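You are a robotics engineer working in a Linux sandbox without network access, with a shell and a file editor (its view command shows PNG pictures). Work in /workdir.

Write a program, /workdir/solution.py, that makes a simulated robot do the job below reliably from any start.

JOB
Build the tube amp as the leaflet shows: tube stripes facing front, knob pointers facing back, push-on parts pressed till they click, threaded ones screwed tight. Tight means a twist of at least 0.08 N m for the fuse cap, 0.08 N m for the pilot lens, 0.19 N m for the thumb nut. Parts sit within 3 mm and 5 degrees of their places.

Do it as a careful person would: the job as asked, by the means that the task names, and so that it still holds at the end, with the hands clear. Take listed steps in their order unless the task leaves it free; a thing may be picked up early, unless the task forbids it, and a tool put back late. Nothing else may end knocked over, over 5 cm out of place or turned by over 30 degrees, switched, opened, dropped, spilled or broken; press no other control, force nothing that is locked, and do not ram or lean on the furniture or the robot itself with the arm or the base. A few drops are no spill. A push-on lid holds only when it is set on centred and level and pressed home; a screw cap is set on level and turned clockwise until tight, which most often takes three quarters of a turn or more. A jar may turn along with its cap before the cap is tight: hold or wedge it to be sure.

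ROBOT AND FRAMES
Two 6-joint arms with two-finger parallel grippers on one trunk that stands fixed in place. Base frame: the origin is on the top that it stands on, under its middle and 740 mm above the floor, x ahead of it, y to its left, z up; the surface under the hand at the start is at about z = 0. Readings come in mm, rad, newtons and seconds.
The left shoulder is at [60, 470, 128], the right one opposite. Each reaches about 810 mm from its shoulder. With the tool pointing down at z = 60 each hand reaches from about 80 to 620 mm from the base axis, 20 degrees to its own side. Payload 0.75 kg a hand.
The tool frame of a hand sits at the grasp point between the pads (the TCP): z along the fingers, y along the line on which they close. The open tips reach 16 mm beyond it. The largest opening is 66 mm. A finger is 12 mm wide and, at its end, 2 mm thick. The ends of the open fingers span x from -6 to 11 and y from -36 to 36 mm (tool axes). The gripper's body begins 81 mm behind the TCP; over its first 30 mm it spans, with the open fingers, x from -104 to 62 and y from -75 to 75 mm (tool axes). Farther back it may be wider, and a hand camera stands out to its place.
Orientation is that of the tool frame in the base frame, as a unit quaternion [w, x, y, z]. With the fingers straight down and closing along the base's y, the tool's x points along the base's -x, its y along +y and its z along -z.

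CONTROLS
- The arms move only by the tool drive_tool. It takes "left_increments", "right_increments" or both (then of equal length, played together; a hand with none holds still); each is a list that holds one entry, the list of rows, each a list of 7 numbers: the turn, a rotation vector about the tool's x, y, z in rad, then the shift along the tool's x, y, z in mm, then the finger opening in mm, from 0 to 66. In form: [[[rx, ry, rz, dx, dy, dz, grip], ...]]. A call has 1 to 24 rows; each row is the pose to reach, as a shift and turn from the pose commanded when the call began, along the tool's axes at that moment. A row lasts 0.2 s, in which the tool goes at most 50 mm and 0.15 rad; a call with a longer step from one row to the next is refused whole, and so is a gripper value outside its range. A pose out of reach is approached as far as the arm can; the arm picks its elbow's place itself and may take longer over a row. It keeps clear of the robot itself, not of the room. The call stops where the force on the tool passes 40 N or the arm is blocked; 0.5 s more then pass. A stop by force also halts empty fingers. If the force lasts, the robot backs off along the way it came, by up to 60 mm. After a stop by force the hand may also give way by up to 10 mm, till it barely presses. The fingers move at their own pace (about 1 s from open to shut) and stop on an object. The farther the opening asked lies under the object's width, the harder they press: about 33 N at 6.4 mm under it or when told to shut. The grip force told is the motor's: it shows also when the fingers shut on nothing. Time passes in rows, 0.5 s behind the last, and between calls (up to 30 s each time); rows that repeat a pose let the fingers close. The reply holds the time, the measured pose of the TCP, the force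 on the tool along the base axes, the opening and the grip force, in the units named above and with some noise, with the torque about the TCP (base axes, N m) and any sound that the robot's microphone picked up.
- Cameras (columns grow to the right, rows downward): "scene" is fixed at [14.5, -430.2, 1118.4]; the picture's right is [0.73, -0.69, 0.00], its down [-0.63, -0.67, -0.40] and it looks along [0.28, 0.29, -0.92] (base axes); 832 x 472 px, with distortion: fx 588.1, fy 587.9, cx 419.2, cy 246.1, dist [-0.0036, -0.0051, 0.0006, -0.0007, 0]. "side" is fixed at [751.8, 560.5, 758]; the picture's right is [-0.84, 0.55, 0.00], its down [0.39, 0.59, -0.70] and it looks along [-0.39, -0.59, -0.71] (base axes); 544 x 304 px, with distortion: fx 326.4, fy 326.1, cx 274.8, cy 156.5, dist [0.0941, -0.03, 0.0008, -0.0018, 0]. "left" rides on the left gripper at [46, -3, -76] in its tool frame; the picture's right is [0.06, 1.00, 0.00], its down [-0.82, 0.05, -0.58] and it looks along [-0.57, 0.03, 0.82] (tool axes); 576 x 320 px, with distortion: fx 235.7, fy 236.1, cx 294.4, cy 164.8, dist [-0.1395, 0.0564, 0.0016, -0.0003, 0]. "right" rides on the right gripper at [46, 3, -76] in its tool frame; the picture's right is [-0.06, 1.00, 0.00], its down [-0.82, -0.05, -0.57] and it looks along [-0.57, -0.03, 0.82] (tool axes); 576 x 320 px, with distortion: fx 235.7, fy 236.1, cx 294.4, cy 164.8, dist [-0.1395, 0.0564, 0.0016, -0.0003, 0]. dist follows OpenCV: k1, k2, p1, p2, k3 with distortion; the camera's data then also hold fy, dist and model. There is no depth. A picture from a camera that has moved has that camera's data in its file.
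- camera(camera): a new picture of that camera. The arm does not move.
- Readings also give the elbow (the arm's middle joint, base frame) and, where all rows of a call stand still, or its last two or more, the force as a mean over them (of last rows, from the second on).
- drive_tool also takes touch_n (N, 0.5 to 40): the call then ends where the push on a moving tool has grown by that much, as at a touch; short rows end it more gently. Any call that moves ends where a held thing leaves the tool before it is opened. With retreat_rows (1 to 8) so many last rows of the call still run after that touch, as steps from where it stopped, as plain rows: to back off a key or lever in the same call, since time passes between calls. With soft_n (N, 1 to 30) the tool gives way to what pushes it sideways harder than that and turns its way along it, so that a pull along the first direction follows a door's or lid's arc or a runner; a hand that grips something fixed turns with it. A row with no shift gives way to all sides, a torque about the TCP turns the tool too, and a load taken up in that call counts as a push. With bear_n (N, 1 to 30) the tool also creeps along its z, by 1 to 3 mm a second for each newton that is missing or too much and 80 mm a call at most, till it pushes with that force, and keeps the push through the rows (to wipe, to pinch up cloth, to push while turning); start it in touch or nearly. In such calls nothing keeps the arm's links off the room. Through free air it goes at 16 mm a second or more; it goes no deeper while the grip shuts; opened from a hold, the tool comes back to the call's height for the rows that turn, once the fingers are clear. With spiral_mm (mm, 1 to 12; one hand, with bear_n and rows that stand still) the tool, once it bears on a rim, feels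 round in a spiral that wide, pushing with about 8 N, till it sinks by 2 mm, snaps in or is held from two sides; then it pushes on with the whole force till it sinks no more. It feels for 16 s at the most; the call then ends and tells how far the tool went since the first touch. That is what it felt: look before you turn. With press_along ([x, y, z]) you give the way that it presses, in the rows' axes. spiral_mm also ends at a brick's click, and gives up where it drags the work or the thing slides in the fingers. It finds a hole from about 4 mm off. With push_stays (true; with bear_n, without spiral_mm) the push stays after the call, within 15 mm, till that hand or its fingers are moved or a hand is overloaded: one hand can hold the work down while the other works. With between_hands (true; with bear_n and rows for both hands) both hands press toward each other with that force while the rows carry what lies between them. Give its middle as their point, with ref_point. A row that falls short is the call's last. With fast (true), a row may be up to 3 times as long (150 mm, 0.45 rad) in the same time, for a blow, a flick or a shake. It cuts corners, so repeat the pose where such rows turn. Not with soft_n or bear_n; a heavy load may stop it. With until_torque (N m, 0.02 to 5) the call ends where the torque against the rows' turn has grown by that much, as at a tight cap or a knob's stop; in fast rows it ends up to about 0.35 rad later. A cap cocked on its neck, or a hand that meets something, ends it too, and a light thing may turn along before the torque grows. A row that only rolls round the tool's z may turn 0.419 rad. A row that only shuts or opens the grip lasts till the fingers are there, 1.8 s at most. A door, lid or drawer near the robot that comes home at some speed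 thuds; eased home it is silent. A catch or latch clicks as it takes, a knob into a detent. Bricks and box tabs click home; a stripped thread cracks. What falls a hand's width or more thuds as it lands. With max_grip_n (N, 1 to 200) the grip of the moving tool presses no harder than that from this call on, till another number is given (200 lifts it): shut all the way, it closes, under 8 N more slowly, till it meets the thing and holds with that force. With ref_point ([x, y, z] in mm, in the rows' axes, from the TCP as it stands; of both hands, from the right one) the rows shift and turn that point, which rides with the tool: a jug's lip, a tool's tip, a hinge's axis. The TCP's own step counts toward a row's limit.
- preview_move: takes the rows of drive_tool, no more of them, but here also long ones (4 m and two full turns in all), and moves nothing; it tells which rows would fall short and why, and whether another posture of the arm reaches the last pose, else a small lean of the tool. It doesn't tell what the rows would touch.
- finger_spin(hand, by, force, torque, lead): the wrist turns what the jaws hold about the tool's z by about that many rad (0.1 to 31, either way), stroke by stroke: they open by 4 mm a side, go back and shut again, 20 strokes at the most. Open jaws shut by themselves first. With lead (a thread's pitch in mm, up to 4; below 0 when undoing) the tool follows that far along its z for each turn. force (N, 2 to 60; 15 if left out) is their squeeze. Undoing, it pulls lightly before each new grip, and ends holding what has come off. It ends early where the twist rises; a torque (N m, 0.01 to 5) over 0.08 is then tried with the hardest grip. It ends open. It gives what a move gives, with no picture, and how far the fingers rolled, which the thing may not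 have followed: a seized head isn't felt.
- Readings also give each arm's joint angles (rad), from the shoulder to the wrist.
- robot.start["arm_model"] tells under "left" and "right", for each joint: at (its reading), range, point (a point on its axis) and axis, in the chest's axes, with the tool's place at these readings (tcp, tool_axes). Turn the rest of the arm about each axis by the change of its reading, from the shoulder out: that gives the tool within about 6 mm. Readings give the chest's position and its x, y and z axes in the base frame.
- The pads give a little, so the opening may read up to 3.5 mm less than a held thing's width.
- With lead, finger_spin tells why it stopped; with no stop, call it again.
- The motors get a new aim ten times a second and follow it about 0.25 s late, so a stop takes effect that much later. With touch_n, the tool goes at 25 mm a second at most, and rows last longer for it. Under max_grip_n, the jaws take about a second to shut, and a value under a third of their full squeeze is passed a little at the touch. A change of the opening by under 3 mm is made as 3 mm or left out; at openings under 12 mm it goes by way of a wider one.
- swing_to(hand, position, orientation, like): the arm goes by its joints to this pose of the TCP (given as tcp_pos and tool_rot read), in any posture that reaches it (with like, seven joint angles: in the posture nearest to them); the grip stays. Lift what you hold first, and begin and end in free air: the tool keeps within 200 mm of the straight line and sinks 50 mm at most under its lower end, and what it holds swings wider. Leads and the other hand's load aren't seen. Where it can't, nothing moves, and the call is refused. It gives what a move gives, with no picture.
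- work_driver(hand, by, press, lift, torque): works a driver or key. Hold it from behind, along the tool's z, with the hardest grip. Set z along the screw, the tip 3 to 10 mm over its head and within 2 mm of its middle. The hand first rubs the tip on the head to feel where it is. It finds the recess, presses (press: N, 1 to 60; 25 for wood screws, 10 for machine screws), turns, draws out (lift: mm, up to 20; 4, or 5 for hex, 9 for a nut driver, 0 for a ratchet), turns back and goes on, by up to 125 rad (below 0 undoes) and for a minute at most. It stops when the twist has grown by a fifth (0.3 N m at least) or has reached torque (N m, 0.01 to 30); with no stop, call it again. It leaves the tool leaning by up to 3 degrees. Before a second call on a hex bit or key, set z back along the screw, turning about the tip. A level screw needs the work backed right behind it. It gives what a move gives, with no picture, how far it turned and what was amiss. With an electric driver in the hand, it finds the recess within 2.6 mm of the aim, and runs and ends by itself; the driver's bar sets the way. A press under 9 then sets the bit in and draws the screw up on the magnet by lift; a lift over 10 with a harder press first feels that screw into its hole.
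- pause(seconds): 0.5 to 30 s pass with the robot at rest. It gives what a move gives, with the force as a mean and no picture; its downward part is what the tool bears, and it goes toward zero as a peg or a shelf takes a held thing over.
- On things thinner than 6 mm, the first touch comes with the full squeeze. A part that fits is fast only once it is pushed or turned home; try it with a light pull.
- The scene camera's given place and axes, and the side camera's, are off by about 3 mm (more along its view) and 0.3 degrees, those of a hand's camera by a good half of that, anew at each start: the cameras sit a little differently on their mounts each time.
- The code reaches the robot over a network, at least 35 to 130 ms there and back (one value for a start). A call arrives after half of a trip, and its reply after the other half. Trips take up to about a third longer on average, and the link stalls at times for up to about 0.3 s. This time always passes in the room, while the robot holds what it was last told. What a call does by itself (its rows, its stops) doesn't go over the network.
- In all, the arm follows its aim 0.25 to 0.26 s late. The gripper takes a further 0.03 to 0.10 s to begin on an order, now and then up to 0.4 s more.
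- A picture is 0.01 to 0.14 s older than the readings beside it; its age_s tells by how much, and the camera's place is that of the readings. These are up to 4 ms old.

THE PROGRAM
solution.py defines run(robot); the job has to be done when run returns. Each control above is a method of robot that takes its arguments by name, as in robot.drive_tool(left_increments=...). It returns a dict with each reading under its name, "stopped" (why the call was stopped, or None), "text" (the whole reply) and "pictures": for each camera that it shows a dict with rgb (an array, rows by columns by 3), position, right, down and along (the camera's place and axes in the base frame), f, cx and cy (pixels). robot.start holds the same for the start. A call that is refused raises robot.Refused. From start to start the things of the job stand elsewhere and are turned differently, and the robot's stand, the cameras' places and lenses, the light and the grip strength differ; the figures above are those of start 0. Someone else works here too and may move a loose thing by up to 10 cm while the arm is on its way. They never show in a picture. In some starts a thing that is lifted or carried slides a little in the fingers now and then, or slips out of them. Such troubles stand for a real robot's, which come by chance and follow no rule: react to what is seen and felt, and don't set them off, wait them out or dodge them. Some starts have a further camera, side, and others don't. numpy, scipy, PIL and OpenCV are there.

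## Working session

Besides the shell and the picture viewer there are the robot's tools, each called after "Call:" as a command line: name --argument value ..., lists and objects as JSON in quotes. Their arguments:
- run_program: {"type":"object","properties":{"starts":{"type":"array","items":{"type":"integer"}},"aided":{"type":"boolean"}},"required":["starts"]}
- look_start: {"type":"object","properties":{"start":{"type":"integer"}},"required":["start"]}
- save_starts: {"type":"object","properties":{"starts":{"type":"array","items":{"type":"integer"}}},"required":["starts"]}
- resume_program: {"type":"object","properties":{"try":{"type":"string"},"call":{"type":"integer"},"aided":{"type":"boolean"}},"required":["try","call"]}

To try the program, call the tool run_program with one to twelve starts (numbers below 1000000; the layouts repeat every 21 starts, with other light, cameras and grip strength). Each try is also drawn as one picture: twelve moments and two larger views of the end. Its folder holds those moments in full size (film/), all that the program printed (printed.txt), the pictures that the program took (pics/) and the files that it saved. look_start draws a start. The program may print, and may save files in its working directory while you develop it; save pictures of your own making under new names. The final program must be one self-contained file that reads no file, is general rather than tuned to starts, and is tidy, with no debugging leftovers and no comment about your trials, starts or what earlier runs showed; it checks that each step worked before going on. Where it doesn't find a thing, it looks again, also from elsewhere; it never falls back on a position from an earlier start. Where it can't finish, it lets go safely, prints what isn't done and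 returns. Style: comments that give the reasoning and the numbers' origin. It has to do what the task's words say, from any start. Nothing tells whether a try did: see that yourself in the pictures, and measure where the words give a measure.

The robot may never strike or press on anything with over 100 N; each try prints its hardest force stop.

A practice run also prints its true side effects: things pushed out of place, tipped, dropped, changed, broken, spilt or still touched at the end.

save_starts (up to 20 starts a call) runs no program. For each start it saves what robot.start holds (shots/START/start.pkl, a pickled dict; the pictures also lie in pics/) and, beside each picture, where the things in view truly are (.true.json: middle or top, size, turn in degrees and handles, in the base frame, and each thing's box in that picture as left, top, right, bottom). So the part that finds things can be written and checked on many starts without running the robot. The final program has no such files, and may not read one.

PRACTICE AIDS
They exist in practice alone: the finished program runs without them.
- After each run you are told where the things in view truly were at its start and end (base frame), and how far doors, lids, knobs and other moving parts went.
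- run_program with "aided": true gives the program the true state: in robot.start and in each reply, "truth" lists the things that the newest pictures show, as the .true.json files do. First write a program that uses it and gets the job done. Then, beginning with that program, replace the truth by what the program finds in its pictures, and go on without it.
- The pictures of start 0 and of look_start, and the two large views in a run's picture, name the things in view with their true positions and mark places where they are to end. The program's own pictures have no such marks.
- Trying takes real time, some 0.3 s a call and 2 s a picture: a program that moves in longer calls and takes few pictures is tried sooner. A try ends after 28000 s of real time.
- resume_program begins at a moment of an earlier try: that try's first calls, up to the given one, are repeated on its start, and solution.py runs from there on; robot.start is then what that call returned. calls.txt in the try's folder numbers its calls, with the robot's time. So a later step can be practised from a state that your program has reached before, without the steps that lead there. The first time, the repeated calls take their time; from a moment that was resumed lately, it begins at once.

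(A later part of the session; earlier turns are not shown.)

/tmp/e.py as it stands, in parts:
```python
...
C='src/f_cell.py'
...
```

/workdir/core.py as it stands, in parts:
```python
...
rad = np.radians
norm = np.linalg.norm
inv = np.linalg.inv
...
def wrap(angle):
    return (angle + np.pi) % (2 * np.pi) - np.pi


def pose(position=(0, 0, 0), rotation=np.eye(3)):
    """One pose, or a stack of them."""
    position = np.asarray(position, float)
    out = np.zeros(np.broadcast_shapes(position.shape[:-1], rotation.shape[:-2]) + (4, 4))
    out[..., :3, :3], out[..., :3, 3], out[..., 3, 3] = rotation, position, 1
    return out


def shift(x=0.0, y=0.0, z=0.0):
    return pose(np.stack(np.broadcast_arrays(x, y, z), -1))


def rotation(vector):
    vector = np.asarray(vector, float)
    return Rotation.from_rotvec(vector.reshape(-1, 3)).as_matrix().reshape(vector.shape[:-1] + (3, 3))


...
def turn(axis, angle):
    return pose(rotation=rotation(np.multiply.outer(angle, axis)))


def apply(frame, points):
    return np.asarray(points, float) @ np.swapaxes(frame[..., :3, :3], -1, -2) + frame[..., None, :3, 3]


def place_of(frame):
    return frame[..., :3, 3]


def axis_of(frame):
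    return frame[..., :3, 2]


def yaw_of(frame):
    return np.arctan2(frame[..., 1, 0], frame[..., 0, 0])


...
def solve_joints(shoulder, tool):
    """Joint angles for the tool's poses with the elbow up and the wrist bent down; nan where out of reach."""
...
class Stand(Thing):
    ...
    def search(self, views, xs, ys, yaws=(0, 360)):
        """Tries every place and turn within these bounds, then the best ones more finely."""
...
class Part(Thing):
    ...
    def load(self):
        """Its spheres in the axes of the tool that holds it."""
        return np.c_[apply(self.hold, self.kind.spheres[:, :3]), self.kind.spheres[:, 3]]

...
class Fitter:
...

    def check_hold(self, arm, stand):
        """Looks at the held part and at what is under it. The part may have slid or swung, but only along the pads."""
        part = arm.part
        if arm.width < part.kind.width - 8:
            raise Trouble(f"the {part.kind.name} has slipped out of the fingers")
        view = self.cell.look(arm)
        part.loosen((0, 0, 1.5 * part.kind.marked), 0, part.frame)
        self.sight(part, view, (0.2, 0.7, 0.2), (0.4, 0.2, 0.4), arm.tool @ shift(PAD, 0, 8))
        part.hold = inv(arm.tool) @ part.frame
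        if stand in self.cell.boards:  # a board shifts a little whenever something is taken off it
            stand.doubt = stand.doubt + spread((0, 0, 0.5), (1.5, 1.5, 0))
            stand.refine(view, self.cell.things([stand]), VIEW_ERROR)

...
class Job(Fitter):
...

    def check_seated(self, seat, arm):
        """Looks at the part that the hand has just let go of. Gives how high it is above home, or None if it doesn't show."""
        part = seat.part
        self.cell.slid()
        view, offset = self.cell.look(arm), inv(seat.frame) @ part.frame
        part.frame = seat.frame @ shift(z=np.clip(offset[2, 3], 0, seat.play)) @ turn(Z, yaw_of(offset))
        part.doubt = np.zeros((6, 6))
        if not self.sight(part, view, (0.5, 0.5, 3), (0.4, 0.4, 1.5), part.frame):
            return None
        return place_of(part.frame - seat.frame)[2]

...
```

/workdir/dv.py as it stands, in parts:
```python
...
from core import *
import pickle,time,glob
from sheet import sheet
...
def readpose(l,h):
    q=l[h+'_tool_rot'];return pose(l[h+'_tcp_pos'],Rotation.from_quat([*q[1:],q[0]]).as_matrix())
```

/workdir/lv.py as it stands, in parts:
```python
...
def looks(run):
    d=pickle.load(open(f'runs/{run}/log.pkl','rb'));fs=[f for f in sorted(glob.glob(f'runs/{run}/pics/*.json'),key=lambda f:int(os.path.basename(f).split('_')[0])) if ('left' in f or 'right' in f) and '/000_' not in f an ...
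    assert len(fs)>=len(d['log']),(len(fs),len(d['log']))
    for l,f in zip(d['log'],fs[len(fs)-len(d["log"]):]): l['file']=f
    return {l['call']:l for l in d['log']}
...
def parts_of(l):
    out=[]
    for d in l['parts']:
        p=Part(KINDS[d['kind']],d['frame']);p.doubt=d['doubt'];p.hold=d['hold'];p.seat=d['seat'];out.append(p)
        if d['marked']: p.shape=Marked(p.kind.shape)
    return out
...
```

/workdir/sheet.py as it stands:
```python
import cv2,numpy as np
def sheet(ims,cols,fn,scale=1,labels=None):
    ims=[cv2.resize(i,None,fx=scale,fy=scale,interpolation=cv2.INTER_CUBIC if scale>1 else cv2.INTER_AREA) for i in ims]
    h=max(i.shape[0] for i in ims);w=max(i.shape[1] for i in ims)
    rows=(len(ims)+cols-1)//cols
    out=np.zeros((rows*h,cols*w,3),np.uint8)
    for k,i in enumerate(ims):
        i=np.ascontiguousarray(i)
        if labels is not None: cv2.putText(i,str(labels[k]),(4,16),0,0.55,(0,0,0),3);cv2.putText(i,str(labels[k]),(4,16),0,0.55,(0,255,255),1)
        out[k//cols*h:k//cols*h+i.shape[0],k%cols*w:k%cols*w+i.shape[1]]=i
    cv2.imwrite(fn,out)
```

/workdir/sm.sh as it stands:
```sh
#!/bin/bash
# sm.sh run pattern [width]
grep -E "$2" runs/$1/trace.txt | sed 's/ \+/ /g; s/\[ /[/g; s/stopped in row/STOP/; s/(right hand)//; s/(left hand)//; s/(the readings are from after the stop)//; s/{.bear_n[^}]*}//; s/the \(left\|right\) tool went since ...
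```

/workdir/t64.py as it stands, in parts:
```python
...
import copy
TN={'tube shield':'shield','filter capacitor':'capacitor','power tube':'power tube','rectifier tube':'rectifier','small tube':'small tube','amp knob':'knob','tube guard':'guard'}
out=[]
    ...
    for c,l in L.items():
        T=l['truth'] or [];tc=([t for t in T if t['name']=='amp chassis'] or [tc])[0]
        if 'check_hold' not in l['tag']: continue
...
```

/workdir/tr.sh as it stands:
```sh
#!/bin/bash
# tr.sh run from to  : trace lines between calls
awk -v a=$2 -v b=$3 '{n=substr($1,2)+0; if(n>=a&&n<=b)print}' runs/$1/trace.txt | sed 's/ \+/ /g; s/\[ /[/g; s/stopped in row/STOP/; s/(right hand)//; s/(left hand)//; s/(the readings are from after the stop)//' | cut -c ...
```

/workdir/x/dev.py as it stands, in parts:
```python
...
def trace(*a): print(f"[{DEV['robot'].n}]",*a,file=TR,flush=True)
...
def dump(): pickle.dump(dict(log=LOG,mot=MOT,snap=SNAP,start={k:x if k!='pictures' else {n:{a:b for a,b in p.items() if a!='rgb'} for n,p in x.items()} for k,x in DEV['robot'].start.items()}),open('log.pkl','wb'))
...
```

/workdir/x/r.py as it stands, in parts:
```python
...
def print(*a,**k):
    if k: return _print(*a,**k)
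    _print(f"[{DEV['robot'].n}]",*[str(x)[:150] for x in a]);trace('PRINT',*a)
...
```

```bash
cd /workdir && cat > t66.py <<'E'
# yaw error (true - est) of marked parts along the last move
import re,glob,sys,numpy as np
R={}
for f in sorted(sum([glob.glob('runs/%s/trace.txt'%a) for a in sys.argv[1:]],[])):
    kind='';seq=[]
    for l in open(f):
        if ' SEAT ' in l: kind=l.split('SEAT')[1].split()[1]
        m=re.search(r'\] (INSPECT|SIGHT|CHECK_SEATED).*TRUE-est.* yaw (-?\d+)$',l.strip())
        if m and kind in('knob','power','rectifier'):
            if m.group(1)=='INSPECT': seq=[]
            if m.group(1)=='CHECK_SEATED':
                est=int(re.search(r'yaw(-?\d+) ',l).group(1));R.setdefault(kind=='knob',[]).append((f[5:-10],seq[:4],seq[-2],int(m.group(2)),est+int(m.group(2))))
            seq.append(int(m.group(2)))
for k,v in R.items():
    A=np.array([r[1]+list(r[2:]) for r in v if len(r[1])==4]);print('knob' if k else 'tube',len(A),'rms inspect,grip,hold1,hold2,last hold,seated,TRUE',np.sqrt((A**2).mean(0)).round(2),'max',np.abs(A).max(0))
    if not k: print(' '.join(str(a.tolist()).replace(' ','') for a in A if np.abs(a).max()>=3))
E
python3 t66.py "032_start[136]" "033_*"; python3 t66.py "035_*"; sed -n '/^class Turned/,/^def /p' src/d_shapes.py; grep -n "mark" src/d_shapes.py | tail -12
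```

```text
knob 21 rms inspect,grip,hold1,hold2,last hold,seated,TRUE [1.13 0.9  1.25 1.29 1.54 0.9  1.54] max [2 2 3 3 4 2 4]
tube 22 rms inspect,grip,hold1,hold2,last hold,seated,TRUE [9.87 9.87 8.6  8.81 8.81 8.58 8.58] max [46 46 40 41 41 40 40]
[-46,-46,-40,-41,-41,-40,-40] [-3,-3,-1,-1,-1,-1,-1] [1,1,-4,-4,-4,-3,-3]
knob 25 rms inspect,grip,hold1,hold2,last hold,seated,TRUE [0.69 0.53 0.96 0.92 0.96 0.45 1.61] max [1 1 3 3 3 1 5]
tube 24 rms inspect,grip,hold1,hold2,last hold,seated,TRUE [1.22 1.22 1.53 1.62 1.62 1.63 1.67] max [3 3 4 4 4 4 4]
[3,3,0,-1,-1,0,0] [2,2,3,-2,-2,-2,-2] [1,1,2,4,4,4,4] [-2,-2,-4,-3,-3,-4,-4]
class Turned:
    """A shape that is round about its z. Its origin is the middle of its lower end."""

    def __init__(self, outline, rims, bends=(), glass=None, paints=(), mark=()):
        """Outline, rims and bends are pairs of z and radius. The outline bounds what is opaque, from the
        bottom up. Rims always show as edges; bends, the soft corners of a dome, only where the sight grazes
        them. Glass is a clear wall: z from, z to and radius. Paints are z, radius and colour of places on
        the surface. The mark is the edges of a stripe or pointer."""
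        self.outline = np.array(outline, float)
        self.height = self.outline[-1, 0]
        self.walls = [(*low, *high) for low, high in zip(self.outline, self.outline[1:]) if high[0] - low[0] > 1.4]
        if glass:
            self.walls.append((glass[0], glass[2], glass[1], glass[2]))
        self.rims, self.bends = (np.vstack([np.zeros((0, 7))] + [ring(0, 0, z, r, 0, int(8 + 2.4 * r)) for z, r in circles])
                                 for circles in (rims, bends))
        self.mark = np.vstack(mark) if mark else None
        spots = np.array([(r * np.cos(a), r * np.sin(a), z, PAINTS.index(paint))
                          for z, r, paint in paints for a in rad([-50, -25, 0, 25, 50])])
        # For searching: a fixed number of edge points and painted spots, as seen from every 10 degrees of height.
        self.edge_table, self.spot_table = [], []
        for angle in rad(np.arange(5, 180, 10)):
            eye = 300 * (np.sin(angle) * X + np.cos(angle) * Z) + self.height / 2 * Z
            edges, shown = self.marks(eye)[0], ~self.covers(spots[:, :3], eye)
            self.edge_table.append(edges[np.linspace(0, len(edges) - 1, 60).astype(int)])
            self.spot_table.append(np.c_[spots[:, :3], np.where(shown, spots[:, 3], -1)])
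        self.edge_table, self.spot_table = np.array(self.edge_table), np.array(self.spot_table)

    def facing(self, points, eye, dz):
        """Above zero where the wall dz higher than each point is turned toward the eye."""
        z, radius = points[:, 2] + dz, np.hypot(points[:, 0], points[:, 1])
        slope = (np.interp(z + 0.01, *self.outline.T) - np.interp(z - 0.01, *self.outline.T)) / 0.02
        return (np.c_[points[:, :2], -slope * radius] * (eye - points)).sum(1)

    def covers(self, points, eye):
        """Whether the shape hides these points of its own from the eye."""
        ray = points[..., None, :] + unit(eye - points)[..., None, :] * np.geomspace(1, 70, 16)[:, None]
        radius = np.interp(ray[..., 2], *self.outline.T, left=0, right=0)
        return (np.hypot(ray[..., 0], ray[..., 1]) < radius - 0.2).any(-1)

    def marks(self, eye):
        """The edges that an eye at this place sees, and no dots."""
        grazed = self.facing(self.bends[:, :3], eye, -0.1) * self.facing(self.bends[:, :3], eye, 0.1) < 0
        edges = [self.rims, self.bends[grazed]]
        for z0, r0, z1, r1 in self.walls:
            graze = (r0 + (r1 - r0) / (z1 - z0) * (eye[2] - z0)) / np.hypot(*eye[:2])
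            for side in (-1, 1) * int(abs(graze) < 1):
                a = np.arctan2(eye[1], eye[0]) + side * np.arccos(graze)
                out, count = np.array([np.cos(a), np.sin(a), 0]), int(np.ceil((z1 - z0) / 2.5))
                edges.append(line(r0 * out + z0 * Z, r1 * out + z1 * Z, 0, 2 * count + 1)[1::2])
        edges = np.vstack(edges)
        return edges[~self.covers(edges[:, :3], eye)], np.zeros((0, 3))

    def shows_mark(self, eyes, cosine=0.3):
        """Whether the mark is turned well toward these eyes: a pointer lies on the top, a stripe on the wall."""
        middle = self.mark[:, :3].mean(0)
        outward = Z if middle[2] >= self.height else unit(middle * [1, 1, 0])
        return unit(eyes - middle) @ outward > cosine

    def sketches(self, frames, eye):
        """The frames turned to face the eye, and the tabled edges and spots for each."""
        x, y, z = np.einsum("ni,nij->jn", eye - place_of(frames), frames[:, :3, :3])
        row = np.minimum(np.arctan2(np.hypot(x, y), z - self.height / 2) // rad(10), 17).astype(int)
        return frames @ turn(Z, np.arctan2(y, x)), self.edge_table[row], self.spot_table[row]


class Marked:
    """A turned shape together with its stripe or pointer, once it is known roughly where that is."""

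    def __init__(self, shape):
        self.shape = shape

    def marks(self, eye):
        edges, dots = self.shape.marks(eye)
        return np.vstack([edges] + [self.shape.mark] * int(self.shape.shows_mark(eye))), dots


def rectangle(x, y, z, polarity=0, count=25, corner=6):
22:    def __init__(self, outline, rims, bends=(), glass=None, paints=(), mark=()):
26:        the surface. The mark is the edges of a stripe or pointer."""
34:        self.mark = np.vstack(mark) if mark else None
41:            edges, shown = self.marks(eye)[0], ~self.covers(spots[:, :3], eye)
58:    def marks(self, eye):
71:    def shows_mark(self, eyes, cosine=0.3):
72:        """Whether the mark is turned well toward these eyes: a pointer lies on the top, a stripe on the wall."""
73:        middle = self.mark[:, :3].mean(0)
90:    def marks(self, eye):
91:        edges, dots = self.shape.marks(eye)
92:        return np.vstack([edges] + [self.shape.mark] * int(self.shape.shows_mark(eye))), dots
174:                   mark=[line((1.3, 1.5, 18.7), (1.3, 10, 18.7), -1, 100), line((-1.3, 10, 18.7), (-1.3, 1.5, 18.7), -1, 100)]),
```

```bash
cd /workdir && grep -E "CHECK_SEATED.*yaw -?[0-9][0-9]$" runs/03[23]_*/trace.txt | sed 's/ \+/ /g' | cut -c1-170; sed -n 150,191p src/d_shapes.py
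```

```text
runs/032_start1/trace.txt:[823] CHECK_SEATED -0.2 rel[-0.1 -0.1 -0.2] tilt0.6 yaw0 TRUE-est [-0.3 1.4 0.7] tilt 0/1 yaw -40


def octal_tube(height, base):
    """A big tube: spigot, base with its stripe, and in the glass a mica disc, the anode and a mirror dome."""
    dome = [(height - 8, 13.4), (height - 4, 11.2)]
    return Turned([(0, 4), (14, 4), (14, 15.8), (34, 15.8), (34, 4), (42, 4), (42, 13), (42.6, 13), (42.6, 7),
                   (height - 12.3, 7), (height - 12.3, 14.2), *dome, (height + 0.8, 0)],
                  [(14, 15.8), (34, 15.8), (42.6, 13), (42.6, 7), (height - 12.3, 14.2)], dome, (34, height - 11, 14.3),
                  [(20, 15.8, base), (28, 15.8, base), (52, 7, "dark"), (height - 22, 7, "dark")],
                  [line((3.1, -16.1, 17), (3.1, -16.1, 32), -1, 10), line((-3.1, -16.1, 32), (-3.1, -16.1, 17), -1, 10)])


GUARD_BODY = box((-118, 118), (-23, 23), (0, 8))
LENS_DOME = [(20.3, 8.3), (22.7, 6.9), (24.1, 3.9)]
SMALL_DOME = [(46.4, 10), (50.8, 7.6)]
SHAPES = {
    "fuse cap": Turned([(0, 3), (21.3, 3), (21.3, 12.1), (35, 12.1)], [(0, 3), (21.3, 12.1), (35, 12.1)],
                       paints=[(2, 3, "glint"), (19, 3, "glint"), (28, 12.1, "grey"), (35, 6, "grey")]),
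    "pilot lens": Turned([(0, 6), (7, 6), (7, 11.7), (18, 11.7), (18, 9.1), *LENS_DOME, (24.6, 0)],
                         [(0, 6), (7, 6), (7, 11.7), (18, 11.7), (18, 9.1)], LENS_DOME,
                         paints=[(*at, "green") for at in LENS_DOME] + [(3, 6, "glint"), (12, 11.7, "glint")]),
    "knob": Turned([(0, 12.5), (2, 12.5), (2, 10.9), (18, 10.3)], [(0, 3.2), (1, 12.5), (18, 10.3)],
                   paints=[(0, 8, "dark"), (1, 12.5, "dark"), (7, 10.7, "dark"), (13, 10.5, "dark"), (18, 7, "grey")],
                   # So many points, because the pointer's edges are far clearer than the black outline.
                   mark=[line((1.3, 1.5, 18.7), (1.3, 10, 18.7), -1, 100), line((-1.3, 10, 18.7), (-1.3, 1.5, 18.7), -1, 100)]),
    "small tube": Turned([(0, 1), (14, 1), (14, 9.3), (14.5, 9.3), (14.5, 5.1), (43.6, 5.1), (43.6, 10.3), *SMALL_DOME, (54.7, 0)],
                         [(14.5, 9.3), (14.5, 5.1), (43.6, 10.3)], SMALL_DOME, (7, 45, 10.5),
                         [(z, 5.1, "dark") for z in (19, 26, 33)] + [(52.5, 4, "grey")]),
    "shield": Turned([(0, 14.8), (10, 14.8), (13, 14.3), (60.2, 14.3), (62, 13)], [(0, 14.8), (0, 13.5), (62, 13), (62, 6.7)],
                     [(60.2, 14.3)], paints=[(z, 14.3, "red") for z in (15, 31, 47)] + [(62, 10, "red")]),
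    "capacitor": Turned([(0, 13), (1, 14), (75, 14), (76, 13)], [(76, 11.5)], [(0, 13), (1, 14), (75, 14), (76, 13)],
                        paints=[(z, 14, "blue") for z in (15, 38, 61)] + [(0, 6, "blue"), (76, 6, "grey")]),
    "power tube": octal_tube(92, "dark"),
    "rectifier": octal_tube(84, "orange"),
    "guard": Printed([rectangle(118, 23, 8, 0, 20)] + [ring(x, 0, 8, 3.6, 0, 14) for x in (-104, 104)]
                     + [line((x + 2.6 * side, -14 * side, 8.4), (x + 2.6 * side, 14 * side, 8.4), -1, 4)
                        for x in np.arange(-78, 79, 12) for side in (-1, 1)]),
    "thumb nut": Turned([(0, 7), (4, 7), (4, 12.8), (14, 12.8)], [(0, 3.1), (0, 7), (4, 12.8), (14, 12.8), (14, 3.1)],
                        paints=[(4, 10, "brass"), (9, 12.8, "brass"), (14, 10, "brass"), (14, 6, "brass")]),
}
```

```bash
cd /workdir && ./tr.sh 032_start1 790 830 170 | grep -E "INSPECT|SIGHT|PLAN|SEAT|EXAM|heard|PRESS|PRINT" | sed 's/TRUE-est//'; ls runs/032_start1/; tail -3 runs/032_start1/printed.txt | cut -c1-300
```

```text
[794] INSPECT rectifier@[305. 316. 66.] ax[-0. -0. 100.] [200.0, 56.0, 0.0, [75.0, 80.0], 45.0]  [0.2 1.4 -0.3] tilt 0/0 yaw -46
[794] PLAN rectifier left cost 0.7 tilt 30/30 at [-0.2 -1.2 64.2] to seat stroke 0.2
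[797] SIGHT True 0.78 moved [-0.7 0.6 0. -0.9 -0.7 -0.1]  [0.6 1.6 -0.2] tilt 0/1 yaw -46
[804] SIGHT True 0.74 moved [-1.6 0.2 0. -0. -1.8 0.3]  [-0.3 1.5 1. ] tilt 1/1 yaw -40
[809] SIGHT True 0.69 moved [-0.1 -0. 0.7 0.1 -0. 0.2]  [-0.6 1.3 0.9] tilt 1/0 yaw -41
[820] PRESS False rel[0.6 0.2 -2.7] tilt0.2 yaw-0
[823] SIGHT True 0.73 moved [0.6 -0.2 0.2 0.1 0.1 -0.2] rel[-0.1 -0.1 -0.2] tilt0.6 yaw0  [-0.3 1.4 0.7] tilt 0/1 yaw -40
[823] CHECK_SEATED -0.2 rel[-0.1 -0.1 -0.2] tilt0.6 yaw0  [-0.3 1.4 0.7] tilt 0/1 yaw -40
[823] PRINT Trouble: the rectifier has not gone home.
calls.txt
film
film.png
log.pkl
pics
printed.txt
solution.py
trace.txt
[823] Trouble: the rectifier has not gone home.
[833] Trouble: the rectifier is not where it seemed to be.
['18@1217'] 20 cpu 198 wall 3577
```

```bash
cd /workdir && cat > t67.py <<'E'
# yaw error of held marked parts before and after each sighting, recomputed offline
from lv import *
TN={'power tube':'power tube','rectifier tube':'rectifier','amp knob':'knob'}
out=[]
for run in sorted(sum([glob.glob('runs/'+a) for a in sys.argv[1:]],[])):
    run=run[5:];L=looks(run);tc=None;first=False
    for c,l in L.items():
        T=l['truth'] or [];tc=([t for t in T if t['name']=='amp chassis'] or [tc])[0]
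        if 'grip' in l['tag']: first=True
        held='check_hold' in l['tag'];seated='check_seated' in l['tag']
        if not held and not seated: continue
        P=parts_of(l);ps=[q for q in P if q.hold is not None] if held else sorted(P,key=lambda q:norm(q.core-place_of(l['tool']))+1e3*(q.seat is None))
        p=ps[0];was=first;first=False
        if not isinstance(p.shape,Marked) or axis_of(p.frame)[2]<.9: continue
        ch=l['stands'][0][0];g=ch@inv(shift(*tc['centre'][:2])@turn(Z,rad(tc['yaw']))@shift(0,1));f=inv(g)@p.frame
        mid=apply(f,[[0,0,p.kind.height/2]])[0];ts=sorted([t for t in T if TN.get(t['name'])==p.kind.name],key=lambda t:norm(mid-t['centre']))
        if not ts or norm(mid-ts[0]['centre'])>20: continue
        e=np.degrees(wrap(rad(ts[0]['yaw'])-yaw_of(f)))
        if abs(e)>20: continue
        out.append(dict(run=run,call=c,kind=p.kind.name,first=was,held=held,err=e,l=l,true=g@pose(place_of(f))@turn(Z,rad(e))@pose(-place_of(f))@f,index=P.index(p)))
pickle.dump(out,open('/tmp/t67.pkl','wb'))
for k in('knob','tube'):
    e=np.array([o['err'] for o in out if o['first'] and (o['kind']=='knob')==(k=='knob')]);print(k,len(e),'prior at first hold: rms',np.sqrt((e**2).mean()).round(2),np.sort(np.abs(e))[-6:].round(1))
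E
python3 t67.py "032_start[136]" "033_start[259]" "033_start10" "035_*"
```

```text
knob 46 prior at first hold: rms 0.74 [1.1 1.2 1.2 1.2 1.3 3. ]
tube 46 prior at first hold: rms 1.15 [1.8 2.  2.  2.1 2.2 3.3]
```

```bash
cd /workdir && ./tr.sh 035_start122 954 963 170 | grep -v "\] look"; echo; ./tr.sh 035_start122 1035 1044 170 | grep -v "\] look"; echo; ./tr.sh 035_start124 851 860 170 | grep -v "\] look"; ./sm.sh 035_start122 "PLAN |SEAT |TROUBLE the (left|right)" 140 | awk '{n=substr($1,2)+0; if(n>930&&n<1260)print}' | grep -v "FILL\|SET_IN"
```

```text
[954] r pick>move_to 4 t2008 p[249.5 265.7 39.1] w25.2 F[0.4 -0.9 -7.2] Tz0.03/0.11 
[955] r set_in>travel 20 t2013 p[162.8 73.3 185.7] w25.2 F[-4.6 -9.2 -3.6] Tz0.02/-0.01 
[956] r set_in>travel 20 t2018 p[-106.7 6.6 206.8] w25.2 F[-11.4 -8.9 -3.5] Tz0.01/0.18 
[957] r set_in>travel 1 t2019 p[-107.1 6.5 206.8] w25.2 F[-11.8 -7.3 -1.7] Tz0.03/0.18 
[958] SIGHT True 0.89 moved [1.3 0.5 0.1 -0.7 1.4 -0.1] 
[959] r lower>settle 2 t2020 p[-105.6 6.8 193.3] w25.2 F[19. 10.7 4.3] Tz0.03/0.15 
[960] r lower>settle 2 t2021 p[-105.5 6.2 196.5] w25.2 F[6.5 4.2 -3.8] Tz-0.03/-0.15 
[961] r lower>settle 2 t2022 p[-103. 6.3 204.2] w25.2 F[19.1 12.4 3. ] Tz0.00/0.08 
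[962] r lower>settle 2 t2024 p[-103.1 6. 209.6] w25.2 F[-6.3 -4.8 -0.1] Tz-0.02/0.07 
[962] SET_IN TROUBLE the right arm does not get to its place
[962] FILL TROUBLE the right arm does not get to its place
[962] PRINT Trouble: the right arm does not get to its place.
[963] r empty_hands>relax 1 t2024 p[-102.9 6.2 211.4] w25.2 F[-12.6 -8.3 -5.9] Tz-0.00/-0.17 

[1035] l grip>travel 20 t2184 p[-89.8 -27.3 235.3] w35.1 F[1.9 -1.8 3.1] Tz-0.00/-0.01 
[1036] l grip>travel 11 t2187 p[-99.1 -0.7 210.1] w35.1 F[-5.2 7.5 -0.6] Tz0.02/0.15 
[1037] SIGHT True 0.76 moved [1. 0.3 0. 2. 0.3 2.5] rel[-2.9 0.2 3.6] tilt0.5 yaw42 
[1038] l grip>move_to 1 t2188 p[-102.1 -1.1 204.1] w35.1 F[-0.5 -1.3 4.3] Tz-0.03/0.16 
[1039] l grip>move_to 3 t2190 p[-101.5 -0.2 195. ] w35.1 F[6.3 -9.3 4.1] Tz-0.04/0.16 
[1040] l grip>settle 2 t2191 p[-102.7 0.3 186. ] w35.1 F[9.8 -17.4 5.8] Tz-0.02/0.13 
[1041] l grip>settle 2 t2192 p[-100.6 0.1 187.8] w35.1 F[-1.2 2.8 -4.4] Tz-0.01/-0.11 
[1042] l grip>settle 2 t2193 p[-102.4 -0.1 186. ] w35.1 F[10.9 -20.1 3.8] Tz-0.01/0.12 
[1043] l grip>settle 2 t2194 p[-101.2 -1.4 198.8] w35.1 F[-2.2 3.5 -4.3] Tz0.01/-0.15 
[1043] FILL TROUBLE the left arm does not get to its place
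[1043] PRINT Trouble: the left arm does not get to its place.
[1044] l park>travel 20 t2199 p[-81. -518.7 321.9] w35.1 F[9.5 -0.3 5. ] Tz-0.02/-0.03 

[851] r lower>settle 2 t1800 p[56.1 -0.4 193.3] w45.3 F[-6. -14.4 -9.3] Tz0.08/-0.05 
[852] r lower>settle 2 t1800 p[55.6 -0.6 197.5] w45.3 F[-3.6 -14.6 -8.8] Tz0.05/-0.02 
[853] r lower>settle 2 t1801 p[55.6 -0.6 197.4] w45.3 F[4.7 -3.9 -1.9] Tz-0.10/0.11 
[854] r lower>settle 2 t1802 p[56.2 -0.2 192.4] w45.3 F[17.5 12.8 5.1] Tz0.04/-0.05 
[855] SIGHT True 0.84 moved [-0.5 -3.7 0. 11.8 -1.6 -1.3] TRUE-est [0.5 -1.1 0.9] tilt 4/4 yaw 0
[856] r lower>settle 3 t1804 p[55.9 -5.4 194.5] w45.3 F[14.3 -7. -5.7] Tz0.08/-0.05 
[857] r lower>settle 3 t1805 p[55.9 -5. 194.7] w45.3 F[28.6 -1. -0.3] Tz0.09/-0.08 
[858] r lower>settle 3 t1806 p[55.8 -5.6 193.1] w45.3 F[34.7 0.3 2. ] Tz0.04/-0.02 
[859] r lower>settle 3 t1808 p[56. -6.4 193.3] w45.3 F[30.8 -13. -4.7] Tz0.05/-0.04 
[859] SET_IN TROUBLE the right arm does not get to its place
[859] FILL TROUBLE the right arm does not get to its place
[859] PRINT Trouble: the right arm does not get to its place.
[860] r empty_hands>relax 1 t1808 p[55.9 -6.6 193.8] w45.3 F[1.7 2.4 1.4] Tz-0.03/0.03 STOP 1 : the arm was blocked
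[942] SEAT 17 thumb nut
[946] PLAN thumb nut right cost 3.5 tilt 45/45 at [-1.5 0.9 12.8] to seat stroke 1.7
[975] SEAT 17 thumb nut
[981] PLAN thumb nut right cost 4.7 tilt 45/45 at [-1.1 1.4 12.8] to seat stroke 0.9
[1051] SEAT 17 thumb nut
[1150] SEAT 17 thumb nut
[1178] SEAT 17 thumb nut
```

```bash
cd /workdir && cat > t68.py <<'E'
# commanded vs. achieved joint steps (mrad) for calls
from dv import *
d=pickle.load(open(f'runs/{sys.argv[1]}/log.pkl','rb'));a,b=int(sys.argv[2]),int(sys.argv[3]);last={}
np.set_printoptions(precision=0,suppress=True,linewidth=200)
for m in d['mot']:
    h=m['h'];sh=np.array([60,470*(1 if h=='left' else -1),128.]);T=readpose(m['r'],h);q=solve_joints(sh,T)
    if a<=m['n']<=b and h in last:
        T0,q0=last[h];R=np.array(m['rows'][-1]);C=T0@pose(R[3:6],rotation(R[:3]))
        print(m['n'],m['tag'].split('>')[-1][:6],'cmd',1000*(solve_joints(sh,C)-q0),'got',1000*(q-q0),'dz',round(C[2,3]-T0[2,3],1),round(T[2,3]-T0[2,3],1),'q',q.round(2)[1:5].tolist(),m['text'][:60])
    last[h]=T,q
E
python3 t68.py 035_start122 956 963; python3 t68.py 035_start122 1038 1043; python3 t68.py 035_start124 849 859
```

```text
Traceback (most recent call last):
  File "/workdir/t68.py", line 3, in <module>
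    d=pickle.load(open(f'runs/{sys.argv[1]}/log.pkl','rb'));a,b=int(sys.argv[2]),int(sys.argv[3]);last={}
                               ^^^
NameError: name 'sys' is not defined. Did you forget to import 'sys'?
Traceback (most recent call last):
  File "/workdir/t68.py", line 3, in <module>
    d=pickle.load(open(f'runs/{sys.argv[1]}/log.pkl','rb'));a,b=int(sys.argv[2]),int(sys.argv[3]);last={}
                               ^^^
NameError: name 'sys' is not defined. Did you forget to import 'sys'?
Traceback (most recent call last):
  File "/workdir/t68.py", line 3, in <module>
    d=pickle.load(open(f'runs/{sys.argv[1]}/log.pkl','rb'));a,b=int(sys.argv[2]),int(sys.argv[3]);last={}
                               ^^^
NameError: name 'sys' is not defined. Did you forget to import 'sys'?
```

```bash
cd /workdir && sed -i 's/^import pickle,time,glob/import pickle,time,glob,sys,re/' dv.py; python3 t68.py 035_start122 956 963; python3 t68.py 035_start122 1038 1043; python3 t68.py 035_start124 849 859
```

```text
956 travel cmd [ -477.   546.  -772.   592.  -223. -1729.] got [ -479.   581.  -829.   597.  -194. -1709.] dz 23.1 21.5 q [0.76, 0.66, 0.69, 1.36] 
957 travel cmd [0. 0. 0. 0. 0. 0.] got [-0.  0.  0.  1. -2. -1.] dz 0.0 0.0 q [0.76, 0.66, 0.69, 1.36] 
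959 settle cmd [  9. -46.  67.   1. -31. -23.] got [  3. -14.  67.  -2. -37. -26.] dz 6.0 -13.5 q [0.74, 0.73, 0.69, 1.33] 
960 settle cmd [  0. -10. -17.   3.  10.   9.] got [-1.  1. -9.  6.  5.  2.] dz 12.2 3.2 q [0.75, 0.72, 0.7, 1.33] 
961 settle cmd [  1. -11.  13.  -7.   1.   1.] got [  3. -19.  10.  -5.  -3.   4.] dz 1.0 7.7 q [0.73, 0.73, 0.69, 1.33] 
962 settle cmd [ -7.  36. -18.   6.   4.  -9.] got [ -1.   3. -20.   3.  11.  -6.] dz -14.9 5.3 q [0.73, 0.71, 0.69, 1.34] 
963 relax cmd [  3. -15.   2.  -2.  -1.   3.] got [-1. -1. -2.  2.  2.  1.] dz 8.1 1.8 q [0.73, 0.71, 0.7, 1.34] 
1038 move_t cmd [  9.   4.  24.   4. -14.  -2.] got [  6.  -2.  23.   1. -21.  -1.] dz -10.4 -6.0 q [0.78, 0.65, 0.65, 1.27] 
1039 move_t cmd [ -7. -35.  55.  12. -35. -32.] got [ -2.   4.  21.   7. -12. -18.] dz 5.1 -9.1 q [0.78, 0.67, 0.66, 1.26] 
1040 settle cmd [  6. -10.  32.   6. -21. -14.] got [  0.  -5.  42.  15. -33. -22.] dz -3.6 -9.1 q [0.78, 0.71, 0.68, 1.23] 
1041 settle cmd [  1.  -5. -20. -12.  16.  13.] got [ -0.   2. -17. -15.  18.  13.] dz 8.1 1.8 q [0.78, 0.69, 0.66, 1.24] 
1042 settle cmd [  1.  -7.  15.  10. -11. -10.] got [  2.  -8.  24.   9. -23. -11.] dz 0.5 -1.8 q [0.77, 0.72, 0.67, 1.22] 
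1043 settle cmd [ -6.   6. -28.  -7.  21.  11.] got [ -2.  -2. -39.  -6.  33.  16.] dz 4.4 12.9 q [0.77, 0.68, 0.66, 1.25] 
849 relax cmd [ -7. -58.  -5.  -3. -19.   6.] got [ 1.  1. -1. -1.  2.  1.] dz 31.5 0.1 q [0.52, 0.97, -0.05, 1.62] 
850 move_t cmd [  1.  22. -61.  -1.  52.  -4.] got [  1.   8. -45.  -5.  47.  -4.] dz 7.3 9.8 q [0.53, 0.92, -0.06, 1.66] 
851 settle cmd [  5.  30. -46.  13.  47.   1.] got [ -1.  31. -48.   2.  45.  -2.] dz -1.5 -1.8 q [0.56, 0.88, -0.06, 1.71] 
852 settle cmd [ 4. -3. -6.  9.  8.  7.] got [ -0.   2. -18.   2.  17.   1.] dz 3.1 4.2 q [0.56, 0.86, -0.06, 1.72] 
853 settle cmd [ 4. -8. 11.  7. -5.  1.] got [-2.  1. -2.  6.  2. -2.] dz 0.9 -0.1 q [0.56, 0.86, -0.05, 1.72] 
854 settle cmd [  6. -22.  13.   1. -10.   2.] got [ -1.  -1.  18.   0. -17.  -2.] dz 7.0 -5.0 q [0.56, 0.87, -0.05, 1.71] 
856 settle cmd [ 3.  0. -3. 61. 36. 11.] got [-14.  -1.  -6.  25.  27.  19.] dz 0.6 1.9 q [0.56, 0.87, -0.02, 1.73] 
857 settle cmd [ 17.   3.   7.  36.  -7. -14.] got [-6.  0. -1. 17. -1. -8.] dz -3.7 0.1 q [0.56, 0.87, -0.01, 1.73] 
858 settle cmd [24.  8.  3. 20. 10. -1.] got [-7. -0.  6. 16. -1.  2.] dz -4.6 -1.7 q [0.56, 0.87, 0.01, 1.73] 
859 settle cmd [30.  4. -2.  3.  3. -3.] got [-3.  0. -1.  5.  4. -0.] dz -1.5 0.2 q [0.56, 0.87, 0.01, 1.74] 
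```

```bash
cd /workdir && cat > t69.py <<'E'
# lag of the joints behind the integrated command
from dv import *
D=[]
for f in sorted(glob.glob('runs/035*/log.pkl')):
    d=pickle.load(open(f,'rb'));C={};Q={};CQ={}
    for m in d['mot']:
        h=m['h'];sh=np.array([60,470*(1 if h=='left' else -1),128.]);T=readpose(m['r'],h);q=solve_joints(sh,T)
        if h not in C: C[h]=readpose(d['start'],h);Q[h]=solve_joints(sh,C[h]);CQ[h]=Q[h];seg=0
        R=np.array(m['rows'][-1]);C[h]=C[h]@pose(R[3:6],rotation(R[:3]))
        odd=m['r']['stopped'] or 'reach' in m['text'] or 'bear_n' in m['o']
        if odd: C[h]=T
        cq=solve_joints(sh,C[h]);tag=m['tag'].split('>')[-1]
        D.append((f[14:17],h,m['n'],tag,bool(odd),bool(m['r']['stopped']),q,cq-q,q-Q[h],cq-CQ[h]));Q[h]=q;CQ[h]=cq
pickle.dump(D,open('/tmp/t69.pkl','wb'))
np.set_printoptions(precision=0,suppress=True,linewidth=200)
for run in ('105','122'):
    print(run)
    for x in [x for x in D if x[0]==run and x[1]=='right' and x[3] in('travel','move_to','settle')][::45]: print(x[2],x[3],x[6].round(2)[1:3].tolist(),1000*x[7],np.sign(x[8]))
E
python3 t69.py
```

```text
105
2 travel [-0.43, 1.65] [ 32. -16.   6. -28. -11.  22.] [-1. -1.  1.  1. -1. -1.]
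132 travel [-0.66, 1.89] [ 54. -17.  -1. -26.  -1.  44.] [-1. -1.  1.  1.  1.  1.]
213 travel [0.11, 1.77] [ -6.  -1.   2.   6.   0. -10.] [-1. -1.  1.  1. -1. -1.]
303 travel [0.13, 1.91] [ 12. -25.  20.  -5. -12.  21.] [ 1. -1.  1. -1. -1. -1.]
481 move_to [0.99, 0.68] [  5. -35.   1.  -3. -10.   6.] [ 1. -1.  1.  1. -1. -1.]
794 move_to [0.25, 1.35] [  0. -23.   7.   3. -11.   2.] [-1. -1.  1.  1. -1. -1.]
890 move_to [0.38, 1.7] [ -1. -12.  24. -15. -21.  13.] [ 1.  1. -1.  1. -1.  1.]
967 travel [0.62, 0.65] [ -2.  -9.  29.  -3. -21.   4.] [-1. -1.  1.  1. -1. -1.]
1050 move_to [0.65, 0.75] [  0. -48.  33. -12. -20.   6.] [-1. -1.  1. -1. -1. -1.]
122
2 travel [-0.4, 1.62] [ 33. -17.   7. -26.  -7.  20.] [-1. -1.  1.  1. -1. -1.]
133 travel [0.65, 1.41] [-2. 19. -1. -7.  2.  4.] [ 1.  1. -1. -1. -1.  1.]
201 move_to [-0.04, 2.25] [ -5.  -9. -11.  16.   5. -19.] [ 1. -1. -1.  1.  1.  1.]
443 travel [0.22, 1.9] [ -2.   8.   9. -19.  -9.  10.] [-1. -1.  1.  1. -1. -1.]
517 settle [0.8, 0.78] [ -3. -29.   7.   3.  -6.  -2.] [-1.  1. -1. -1.  1. -1.]
970 move_to [0.12, 2.48] [ -7.  22.  11.   1. -12.  -9.] [-1.  1.  1. -1. -1.  1.]
1087 move_to [0.76, 0.75] [  2. -26.   9.   4.  -6.  -4.] [ 1. -1.  1.  1. -1. -1.]
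1185 settle [0.66, 0.78] [ 20.  31. -30.  -8.  -2.  -3.] [-1.  1.  1. -1.  1. -1.]
1265 move_to [0.75, 0.76] [ 25.  -7. -20.  -6.  -9.  -3.] [-1. -1.  1.  1. -1. -1.]
1344 travel [0.71, 0.72] [ 27.  39. -49. -14.  10.   6.] [-1.  1. -1.  1.  1. -1.]
1429 move_to [0.44, 1.23] [ 26. -13. -17.  -1.  -7.  -3.] [ 1. -1. -1. -1.  1.  1.]
1510 settle [0.46, 1.24] [ 26.  30. -24. -14.  -6.   5.] [-1.  1. -1. -1.  1.  1.]
1601 travel [0.49, 0.9] [  3.  19. -10.   6.  -0.   4.] [ 1.  1. -1.  1.  1. -1.]
```

```bash
cd /workdir && cat > t70.py <<'E'
# lost motion at reversals and in continued motion, by reach
from dv import *
D=[]
for f in sorted(glob.glob('runs/03[35]*/log.pkl')):
    d=pickle.load(open(f,'rb'));last={}
    for m in d['mot']:
        h=m['h'];sh=np.array([60,470*(1 if h=='left' else -1),128.]);T=readpose(m['r'],h);q=solve_joints(sh,T);tag=m['tag'].split('>')[-1]
        ok=tag in('settle','move_to') and not m['r']['stopped'] and 'reach' not in m['text'] and 'check_seated' not in m['tag']
        if h in last:
            T0,q0,step0,ok0=last[h];R=np.array(m['rows'][-1]);cq=solve_joints(sh,T0@pose(R[3:6],rotation(R[:3])))-q0
            if ok and ok0 and tag=='settle': D.append((f[5:-8],np.hypot(*(place_of(T)-sh)[:2]),q,1000*step0,1000*cq,1000*(q-q0)))
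            last[h]=T,q,q-q0,ok
        else: last[h]=T,q,np.zeros(6),False
run=np.array([x[0] for x in D]);out,Q,P,C,G=(np.array([x[i] for x in D]) for i in range(1,6))
print(len(D))
for j in range(6):
    s=f'j{j}'
    for lo,hi in((200,400),(400,520),(520,620),(620,800)):
        k=(out>lo)&(out<hi)&(np.abs(P[:,j])>4)&(np.abs(G[:,j])>4);rev=k&(P[:,j]*G[:,j]<0);same=k&(P[:,j]*G[:,j]>0);L=(C-G)[:,j]*np.sign(G[:,j])
        s+=f' | {lo}: rev {np.median(L[rev]) if rev.any() else 0:.0f}±{np.std(L[rev]) if rev.any() else 0:.0f} n{rev.sum()} same {np.median(L[same]) if same.any() else 0:.0f}±{np.std(L[same]) if same.any() else 0:.0f}'
    print(s)
for j in(1,2):
  print(j,[(r[9:],round(np.median(((C-G)[:,j]*np.sign(G[:,j]))[k]))) for r in sorted(set(run)) for k in [(run==r)&(np.abs(P[:,j])>4)&(np.abs(G[:,j])>4)&(P[:,j]*G[:,j]<0)] if k.sum()>3])
E
python3 t70.py
```

```text
1275
j0 | 200: rev 2±2 n30 same -2±1 | 400: rev 3±1 n16 same -12±14 | 520: rev 3±1 n39 same -3±3 | 620: rev 3±0 n1 same -4±0
j1 | 200: rev 28±3 n21 same -2±2 | 400: rev 31±14 n5 same -1±8 | 520: rev 29±17 n7 same -2±4 | 620: rev 26±14 n6 same -2±4
j2 | 200: rev 10±3 n31 same -3±3 | 400: rev 8±5 n40 same -3±6 | 520: rev 7±7 n219 same -6±7 | 620: rev 5±9 n43 same -6±9
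j3 | 200: rev 1±5 n41 same -3±6 | 400: rev 1±4 n54 same -1±7 | 520: rev 1±4 n176 same -4±5 | 620: rev 1±4 n39 same -5±6
j4 | 200: rev 2±4 n44 same -3±3 | 400: rev 2±4 n69 same -3±5 | 520: rev 1±5 n265 same -6±5 | 620: rev 0±7 n46 same -6±6
j5 | 200: rev 2±6 n54 same -4±6 | 400: rev 2±4 n71 same -5±6 | 520: rev 3±5 n200 same -5±5 | 620: rev 1±5 n42 same -4±7
1 [('10', 29), ('105', 30), ('122', 24), ('123', 29), ('125', 20)]
2 [('10', 9), ('11', 9), ('2', 8), ('5', 6), ('9', 8), ('105', 7), ('117', 5), ('118', 7), ('119', 8), ('122', 6), ('123', 8), ('124', 8), ('125', 6)]
```

```bash
cd /workdir && ./tr.sh 035_start122 1128 1141 150 | grep -v "\] look"; ./tr.sh 035_start122 1160 1169 150 | grep -v "\] look"; ./sm.sh 035_start122 "PLAN_STROKE" 60 | awk '{n=substr($1,2)+0; if(n>930)printf "%s %s %s %s %s; ", $1,$3,$5,$7,$9}'
```

```text
[1128] l open_and_rise>set_fingers 1 t2347 p[-102.7 -2.9 183.7] w35.1 F[0.7 -1.5 1.4] Tz-0.06/0.13 
[1129] l open_and_rise>move_to 4 t2348 p[-103.2 -1.8 198.7] w35.1 F[2. -0.9 -5.5] Tz-0.05/-0.07 
[1129] PLAN_STROKE left cost 3.3 tilt 60 stroke 1.4
[1130] l grip>travel 8 t2351 p[-94.7 -7. 216.5] w35.1 F[-0.9 3. 2. ] Tz-0.07/-0.15 
[1131] SIGHT True 0.91 moved [-1. -0.3 -0. 0.5 -0.8 0.5] rel[-0.5 0.8 4.2] tilt0.4 yaw141 
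[1132] l grip>move_to 2 t2353 p[-96.9 -4.2 201.7] w35.1 F[-6.3 9.8 -0.8] Tz-0.02/0.19 
[1133] l grip>move_to 3 t2354 p[-95.3 -2.7 186.5] w35.1 F[-1. -0.6 3.6] Tz0.08/0.18 
[1134] l grip>set_fingers 1 t2355 p[-96.8 -3.7 185.6] w25.5 F[-2.4 0.4 7.2] Tz0.01/0.27 
[1135] l screw_in>stroke 14 {'until_torque': 0.11} t2357 p[-99.5 -6.8 184.9] w25.5 F[5.2 -6.5 5.9] Tz0.15/0.05 left hand out of reach, approached as f
[1136] l stroke>relax 20 t2359 p[-98.7 -8.7 185.2] w26.8 F[2.1 -1.1 1.6] Tz-0.37/-0.03 left hand out of reach, approached as far as the arm can: row 5
[1137] l stroke>relax 20 t2360 p[-98.6 -8.8 184.6] w26.8 F[4.6 -2. 3.5] Tz-0.30/-0.09 left hand out of reach, approached as far as the arm can: row 2 
[1138] l stroke>relax 20 t2361 p[-98.7 -8.9 184.4] w26.8 F[8.7 -9.4 7.1] Tz-0.42/0.09 left hand out of reach, approached as far as the arm can: row 1 
[1139] l stroke>relax 4 t2362 p[-98.4 -9.3 185.1] w26.5 F[12.3 -10.8 7.6] Tz-0.36/0.07 left hand out of reach, approached as far as the arm can: row 2
[1139] STROKE False rel[-4. -4.7 4.2] tilt27.9 yaw109
[1140] l open_and_rise>set_fingers 1 t2363 p[-96.3 -8.9 186.8] w34.6 F[7.9 -6.4 8.3] Tz-0.16/0.06 
[1140] FILL TROUBLE the left arm can't go straight there
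[1140] PRINT Trouble: the left arm can't go straight there.
[1141] l park>travel 20 t2368 p[-116.9 -286.8 467.9] w35.6 F[6.7 -5.9 5.5] Tz0.06/-0.12 
[1160] r grip>settle 2 t2416 p[-106.1 10. 184.2] w35.6 F[-1.4 -0.6 -5.1] Tz0.02/-0.19 
[1161] r grip>settle 2 t2417 p[-105.8 9.9 186.3] w35.6 F[-0.1 1. -5.2] Tz-0.01/-0.21 
[1162] r grip>set_fingers 1 t2418 p[-106.7 10.2 187.1] w25.7 F[8.6 7. 0. ] Tz0.01/0.19 
[1163] r screw_in>stroke 13 {'until_torque': 0.11} t2421 p[-97.2 8.4 186.7] w25.2 F[16.3 14.3 1.1] Tz0.15/0.04 right hand out of reach, approached as 
[1164] r stroke>relax 20 t2422 p[-96.4 8.7 185.7] w26.0 F[12.9 13.6 -0.7] Tz-0.57/0.03 right hand out of reach, approached as far as the arm can: row 
[1165] r stroke>relax 20 t2423 p[-95.8 9. 184.9] w26.5 F[15.5 17.7 0.4] Tz-0.38/0.17 right hand out of reach, approached as far as the arm can: row 2 
[1166] r stroke>relax 20 t2424 p[-95.1 9.4 184.6] w26.5 F[16.9 20.5 -0.2] Tz-0.24/0.19 right hand out of reach, approached as far as the arm can: row 
[1167] r stroke>relax 4 t2426 p[-93.4 9.7 184.9] w26.3 F[15.2 20.4 -0.3] Tz-0.28/0.24 right hand out of reach, approached as far as the arm can: row 3
[1167] STROKE False rel[6. -1.1 3.8] tilt29.0 yaw30
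[1168] r open_and_rise>set_fingers 1 t2427 p[-93.6 10.1 186.2] w36.1 F[-2.3 -1.2 0.1] Tz-0.05/-0.14 
[1168] FILL TROUBLE the right arm can't go straight there
[1168] PRINT Trouble: the right arm can't go straight there.
[1169] r park>travel 20 t2432 p[-9. 400.1 285.5] w36.4 F[6.4 0.6 1. ] Tz0.01/-0.05 
[1004] left 2.4 45 1.6; [1020] left 2.9 45 1.6; [1034] left 2.5 45 1.6; [1051] right 3.6 45 0.7; [1064] right 3.6 45 0.7; [1074] right 3.5 45 0.7; [1083] right 3.5 45 0.7; [1096] right 3.5 45 0.7; [1107] right 3.5 45 0.7; [1117] left 3.5 60 1.4; [1129] left 3.3 60 1.4; [1150] right 3.5 60 1.2; [1178] right 3.8 30 0.7; [1191] right 3.8 45 0.7; [1202] right 3.7 45 0.7; [1215] right 3.7 45 0.7; [1226] right 3.6 45 0.7; [1238] right 3.6 45 0.7; [1248] right 3.6 45 0.7; [1261] right 3.6 45 0.7; [1272] right 3.6 45 0.7; [1281] right 3.7 45 0.7; [1294] right 3.6 45 0.7; [1307] right 3.6 45 0.7; [1318] right 3.6 45 0.7; [1331] right 3.8 45 0.7; [1343] right 3.8 45 0.7; [1352] right 4.0 30 0.7; [1364] right 3.8 45 0.7; [1376] right 3.7 45 0.7; [1385] right 3.7 45 0.7; [1396] right 3.7 45 0.7; [1407] right 3.7 45 0.7; [1420] right 3.6 45 0.7; [1429] right 3.9 45 1.0; [1439] right 4.0 45 1.0; [1450] right 4.0 45 1.0; [1460] right 3.9 45 1.0; [1472] right 4.2 45 1.0; [1483] right 4.2 45 1.0; [1496] right 4.1 45 1.0; [1505] right 4.2 45 1.0; [1515] right 4.1 45 1.0; [1525] right 4.2 45 1.0; [1535] right 4.2 45 1.0; [1575] right 0.4 0 5.4; [1588] right 0.5 0 5.2; [1600] right 0.5 0 5.1; [1612] right 0.4 0 5.6; [1625] right 0.5 0 5.4; [1638] right 0.4 0 5.6; [1651] right 0.5 0 5.6; 
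```

```bash
cd /workdir && python3 - <<'E'
from dv import *
d=pickle.load(open('runs/035_start122/log.pkl','rb'))
for m in d['mot']:
    if m['n'] in(1134,1135,1136,1162,1163,1164,1120,1121,1122,1123,1124,1125,1126):
        h=m['h'];sh=np.array([60,470*(1 if h=='left' else -1),128.]);print(m['n'],m['tag'].split('>')[-1],solve_joints(sh,readpose(m['r'],h)),np.array(m['r'][h+'_joint angles']),m['text'][55:230])
E
grep -h "out of reach" runs/035*/trace.txt | awk '{print $3}' | sort | uniq -c
```

```text
1120 travel [-0.24  0.01  1.48  0.47  1.27  1.4 ] [ 0.24  0.01  0.    1.48 -0.47  1.27 -1.4 ] 
1121 travel [-1.01  0.48  1.3   0.94  0.64  2.02] [ 1.    0.48  0.    1.29 -0.94  0.64 -2.02] 
1123 move_to [-1.    0.49  1.29  0.95  0.63  2.02] [ 1.    0.49  0.    1.29 -0.95  0.63 -2.02] 
1124 move_to [-1.01  0.51  1.33  1.04  0.6   1.91] [ 1.    0.51  0.    1.33 -1.04  0.6  -1.92] 
1125 set_fingers [-1.    0.51  1.33  1.03  0.61  1.92] [ 1.    0.51  0.    1.33 -1.04  0.6  -1.92] 
1126 stroke [-0.88  0.44  1.45  0.52  0.23  2.62] [ 0.88  0.44  0.    1.45 -0.52  0.23 -2.62] 
1134 set_fingers [-1.01  0.49  1.35  1.04  0.6   1.91] [ 1.01  0.49  0.    1.35 -1.04  0.6  -1.91] 
1135 stroke [-0.85  0.41  1.48  0.14  0.19  3.05] [ 0.85  0.41  0.    1.48 -0.15  0.18 -3.05] n: row 5 (row 5: joint 6 at its end (1 is at the shoulder); short by 14.0 mm and 0.157 rad)
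1136 relax [-0.88  0.42  1.46  0.45  0.26  3.04] [ 0.88  0.41  0.    1.46 -0.45  0.26 -3.04] n: row 5 (row 5: joint 6 at its end (1 is at the shoulder); short by 3.0 mm and 0.07 rad)
1162 set_fingers [0.53 0.72 0.94 1.06 1.24 1.68] [0.53 0.72 0.   0.94 1.06 1.24 1.68] 
1163 stroke [0.8  0.36 1.55 0.1  0.21 3.06] [0.8  0.36 0.   1.55 0.1  0.21 3.06] an: row 9 (row 9: joint 6 at its end (1 is at the shoulder); short by 2.0 mm and 0.087 rad)
1164 relax [0.79 0.36 1.56 0.26 0.21 3.04] [0.79 0.36 0.   1.56 0.26 0.2  3.04] an: row 3 (row 3: joint 6 at its end (1 is at the shoulder); short by 2.0 mm and 0.105 rad)
      2 screw_in>stroke
      8 stroke>relax
```

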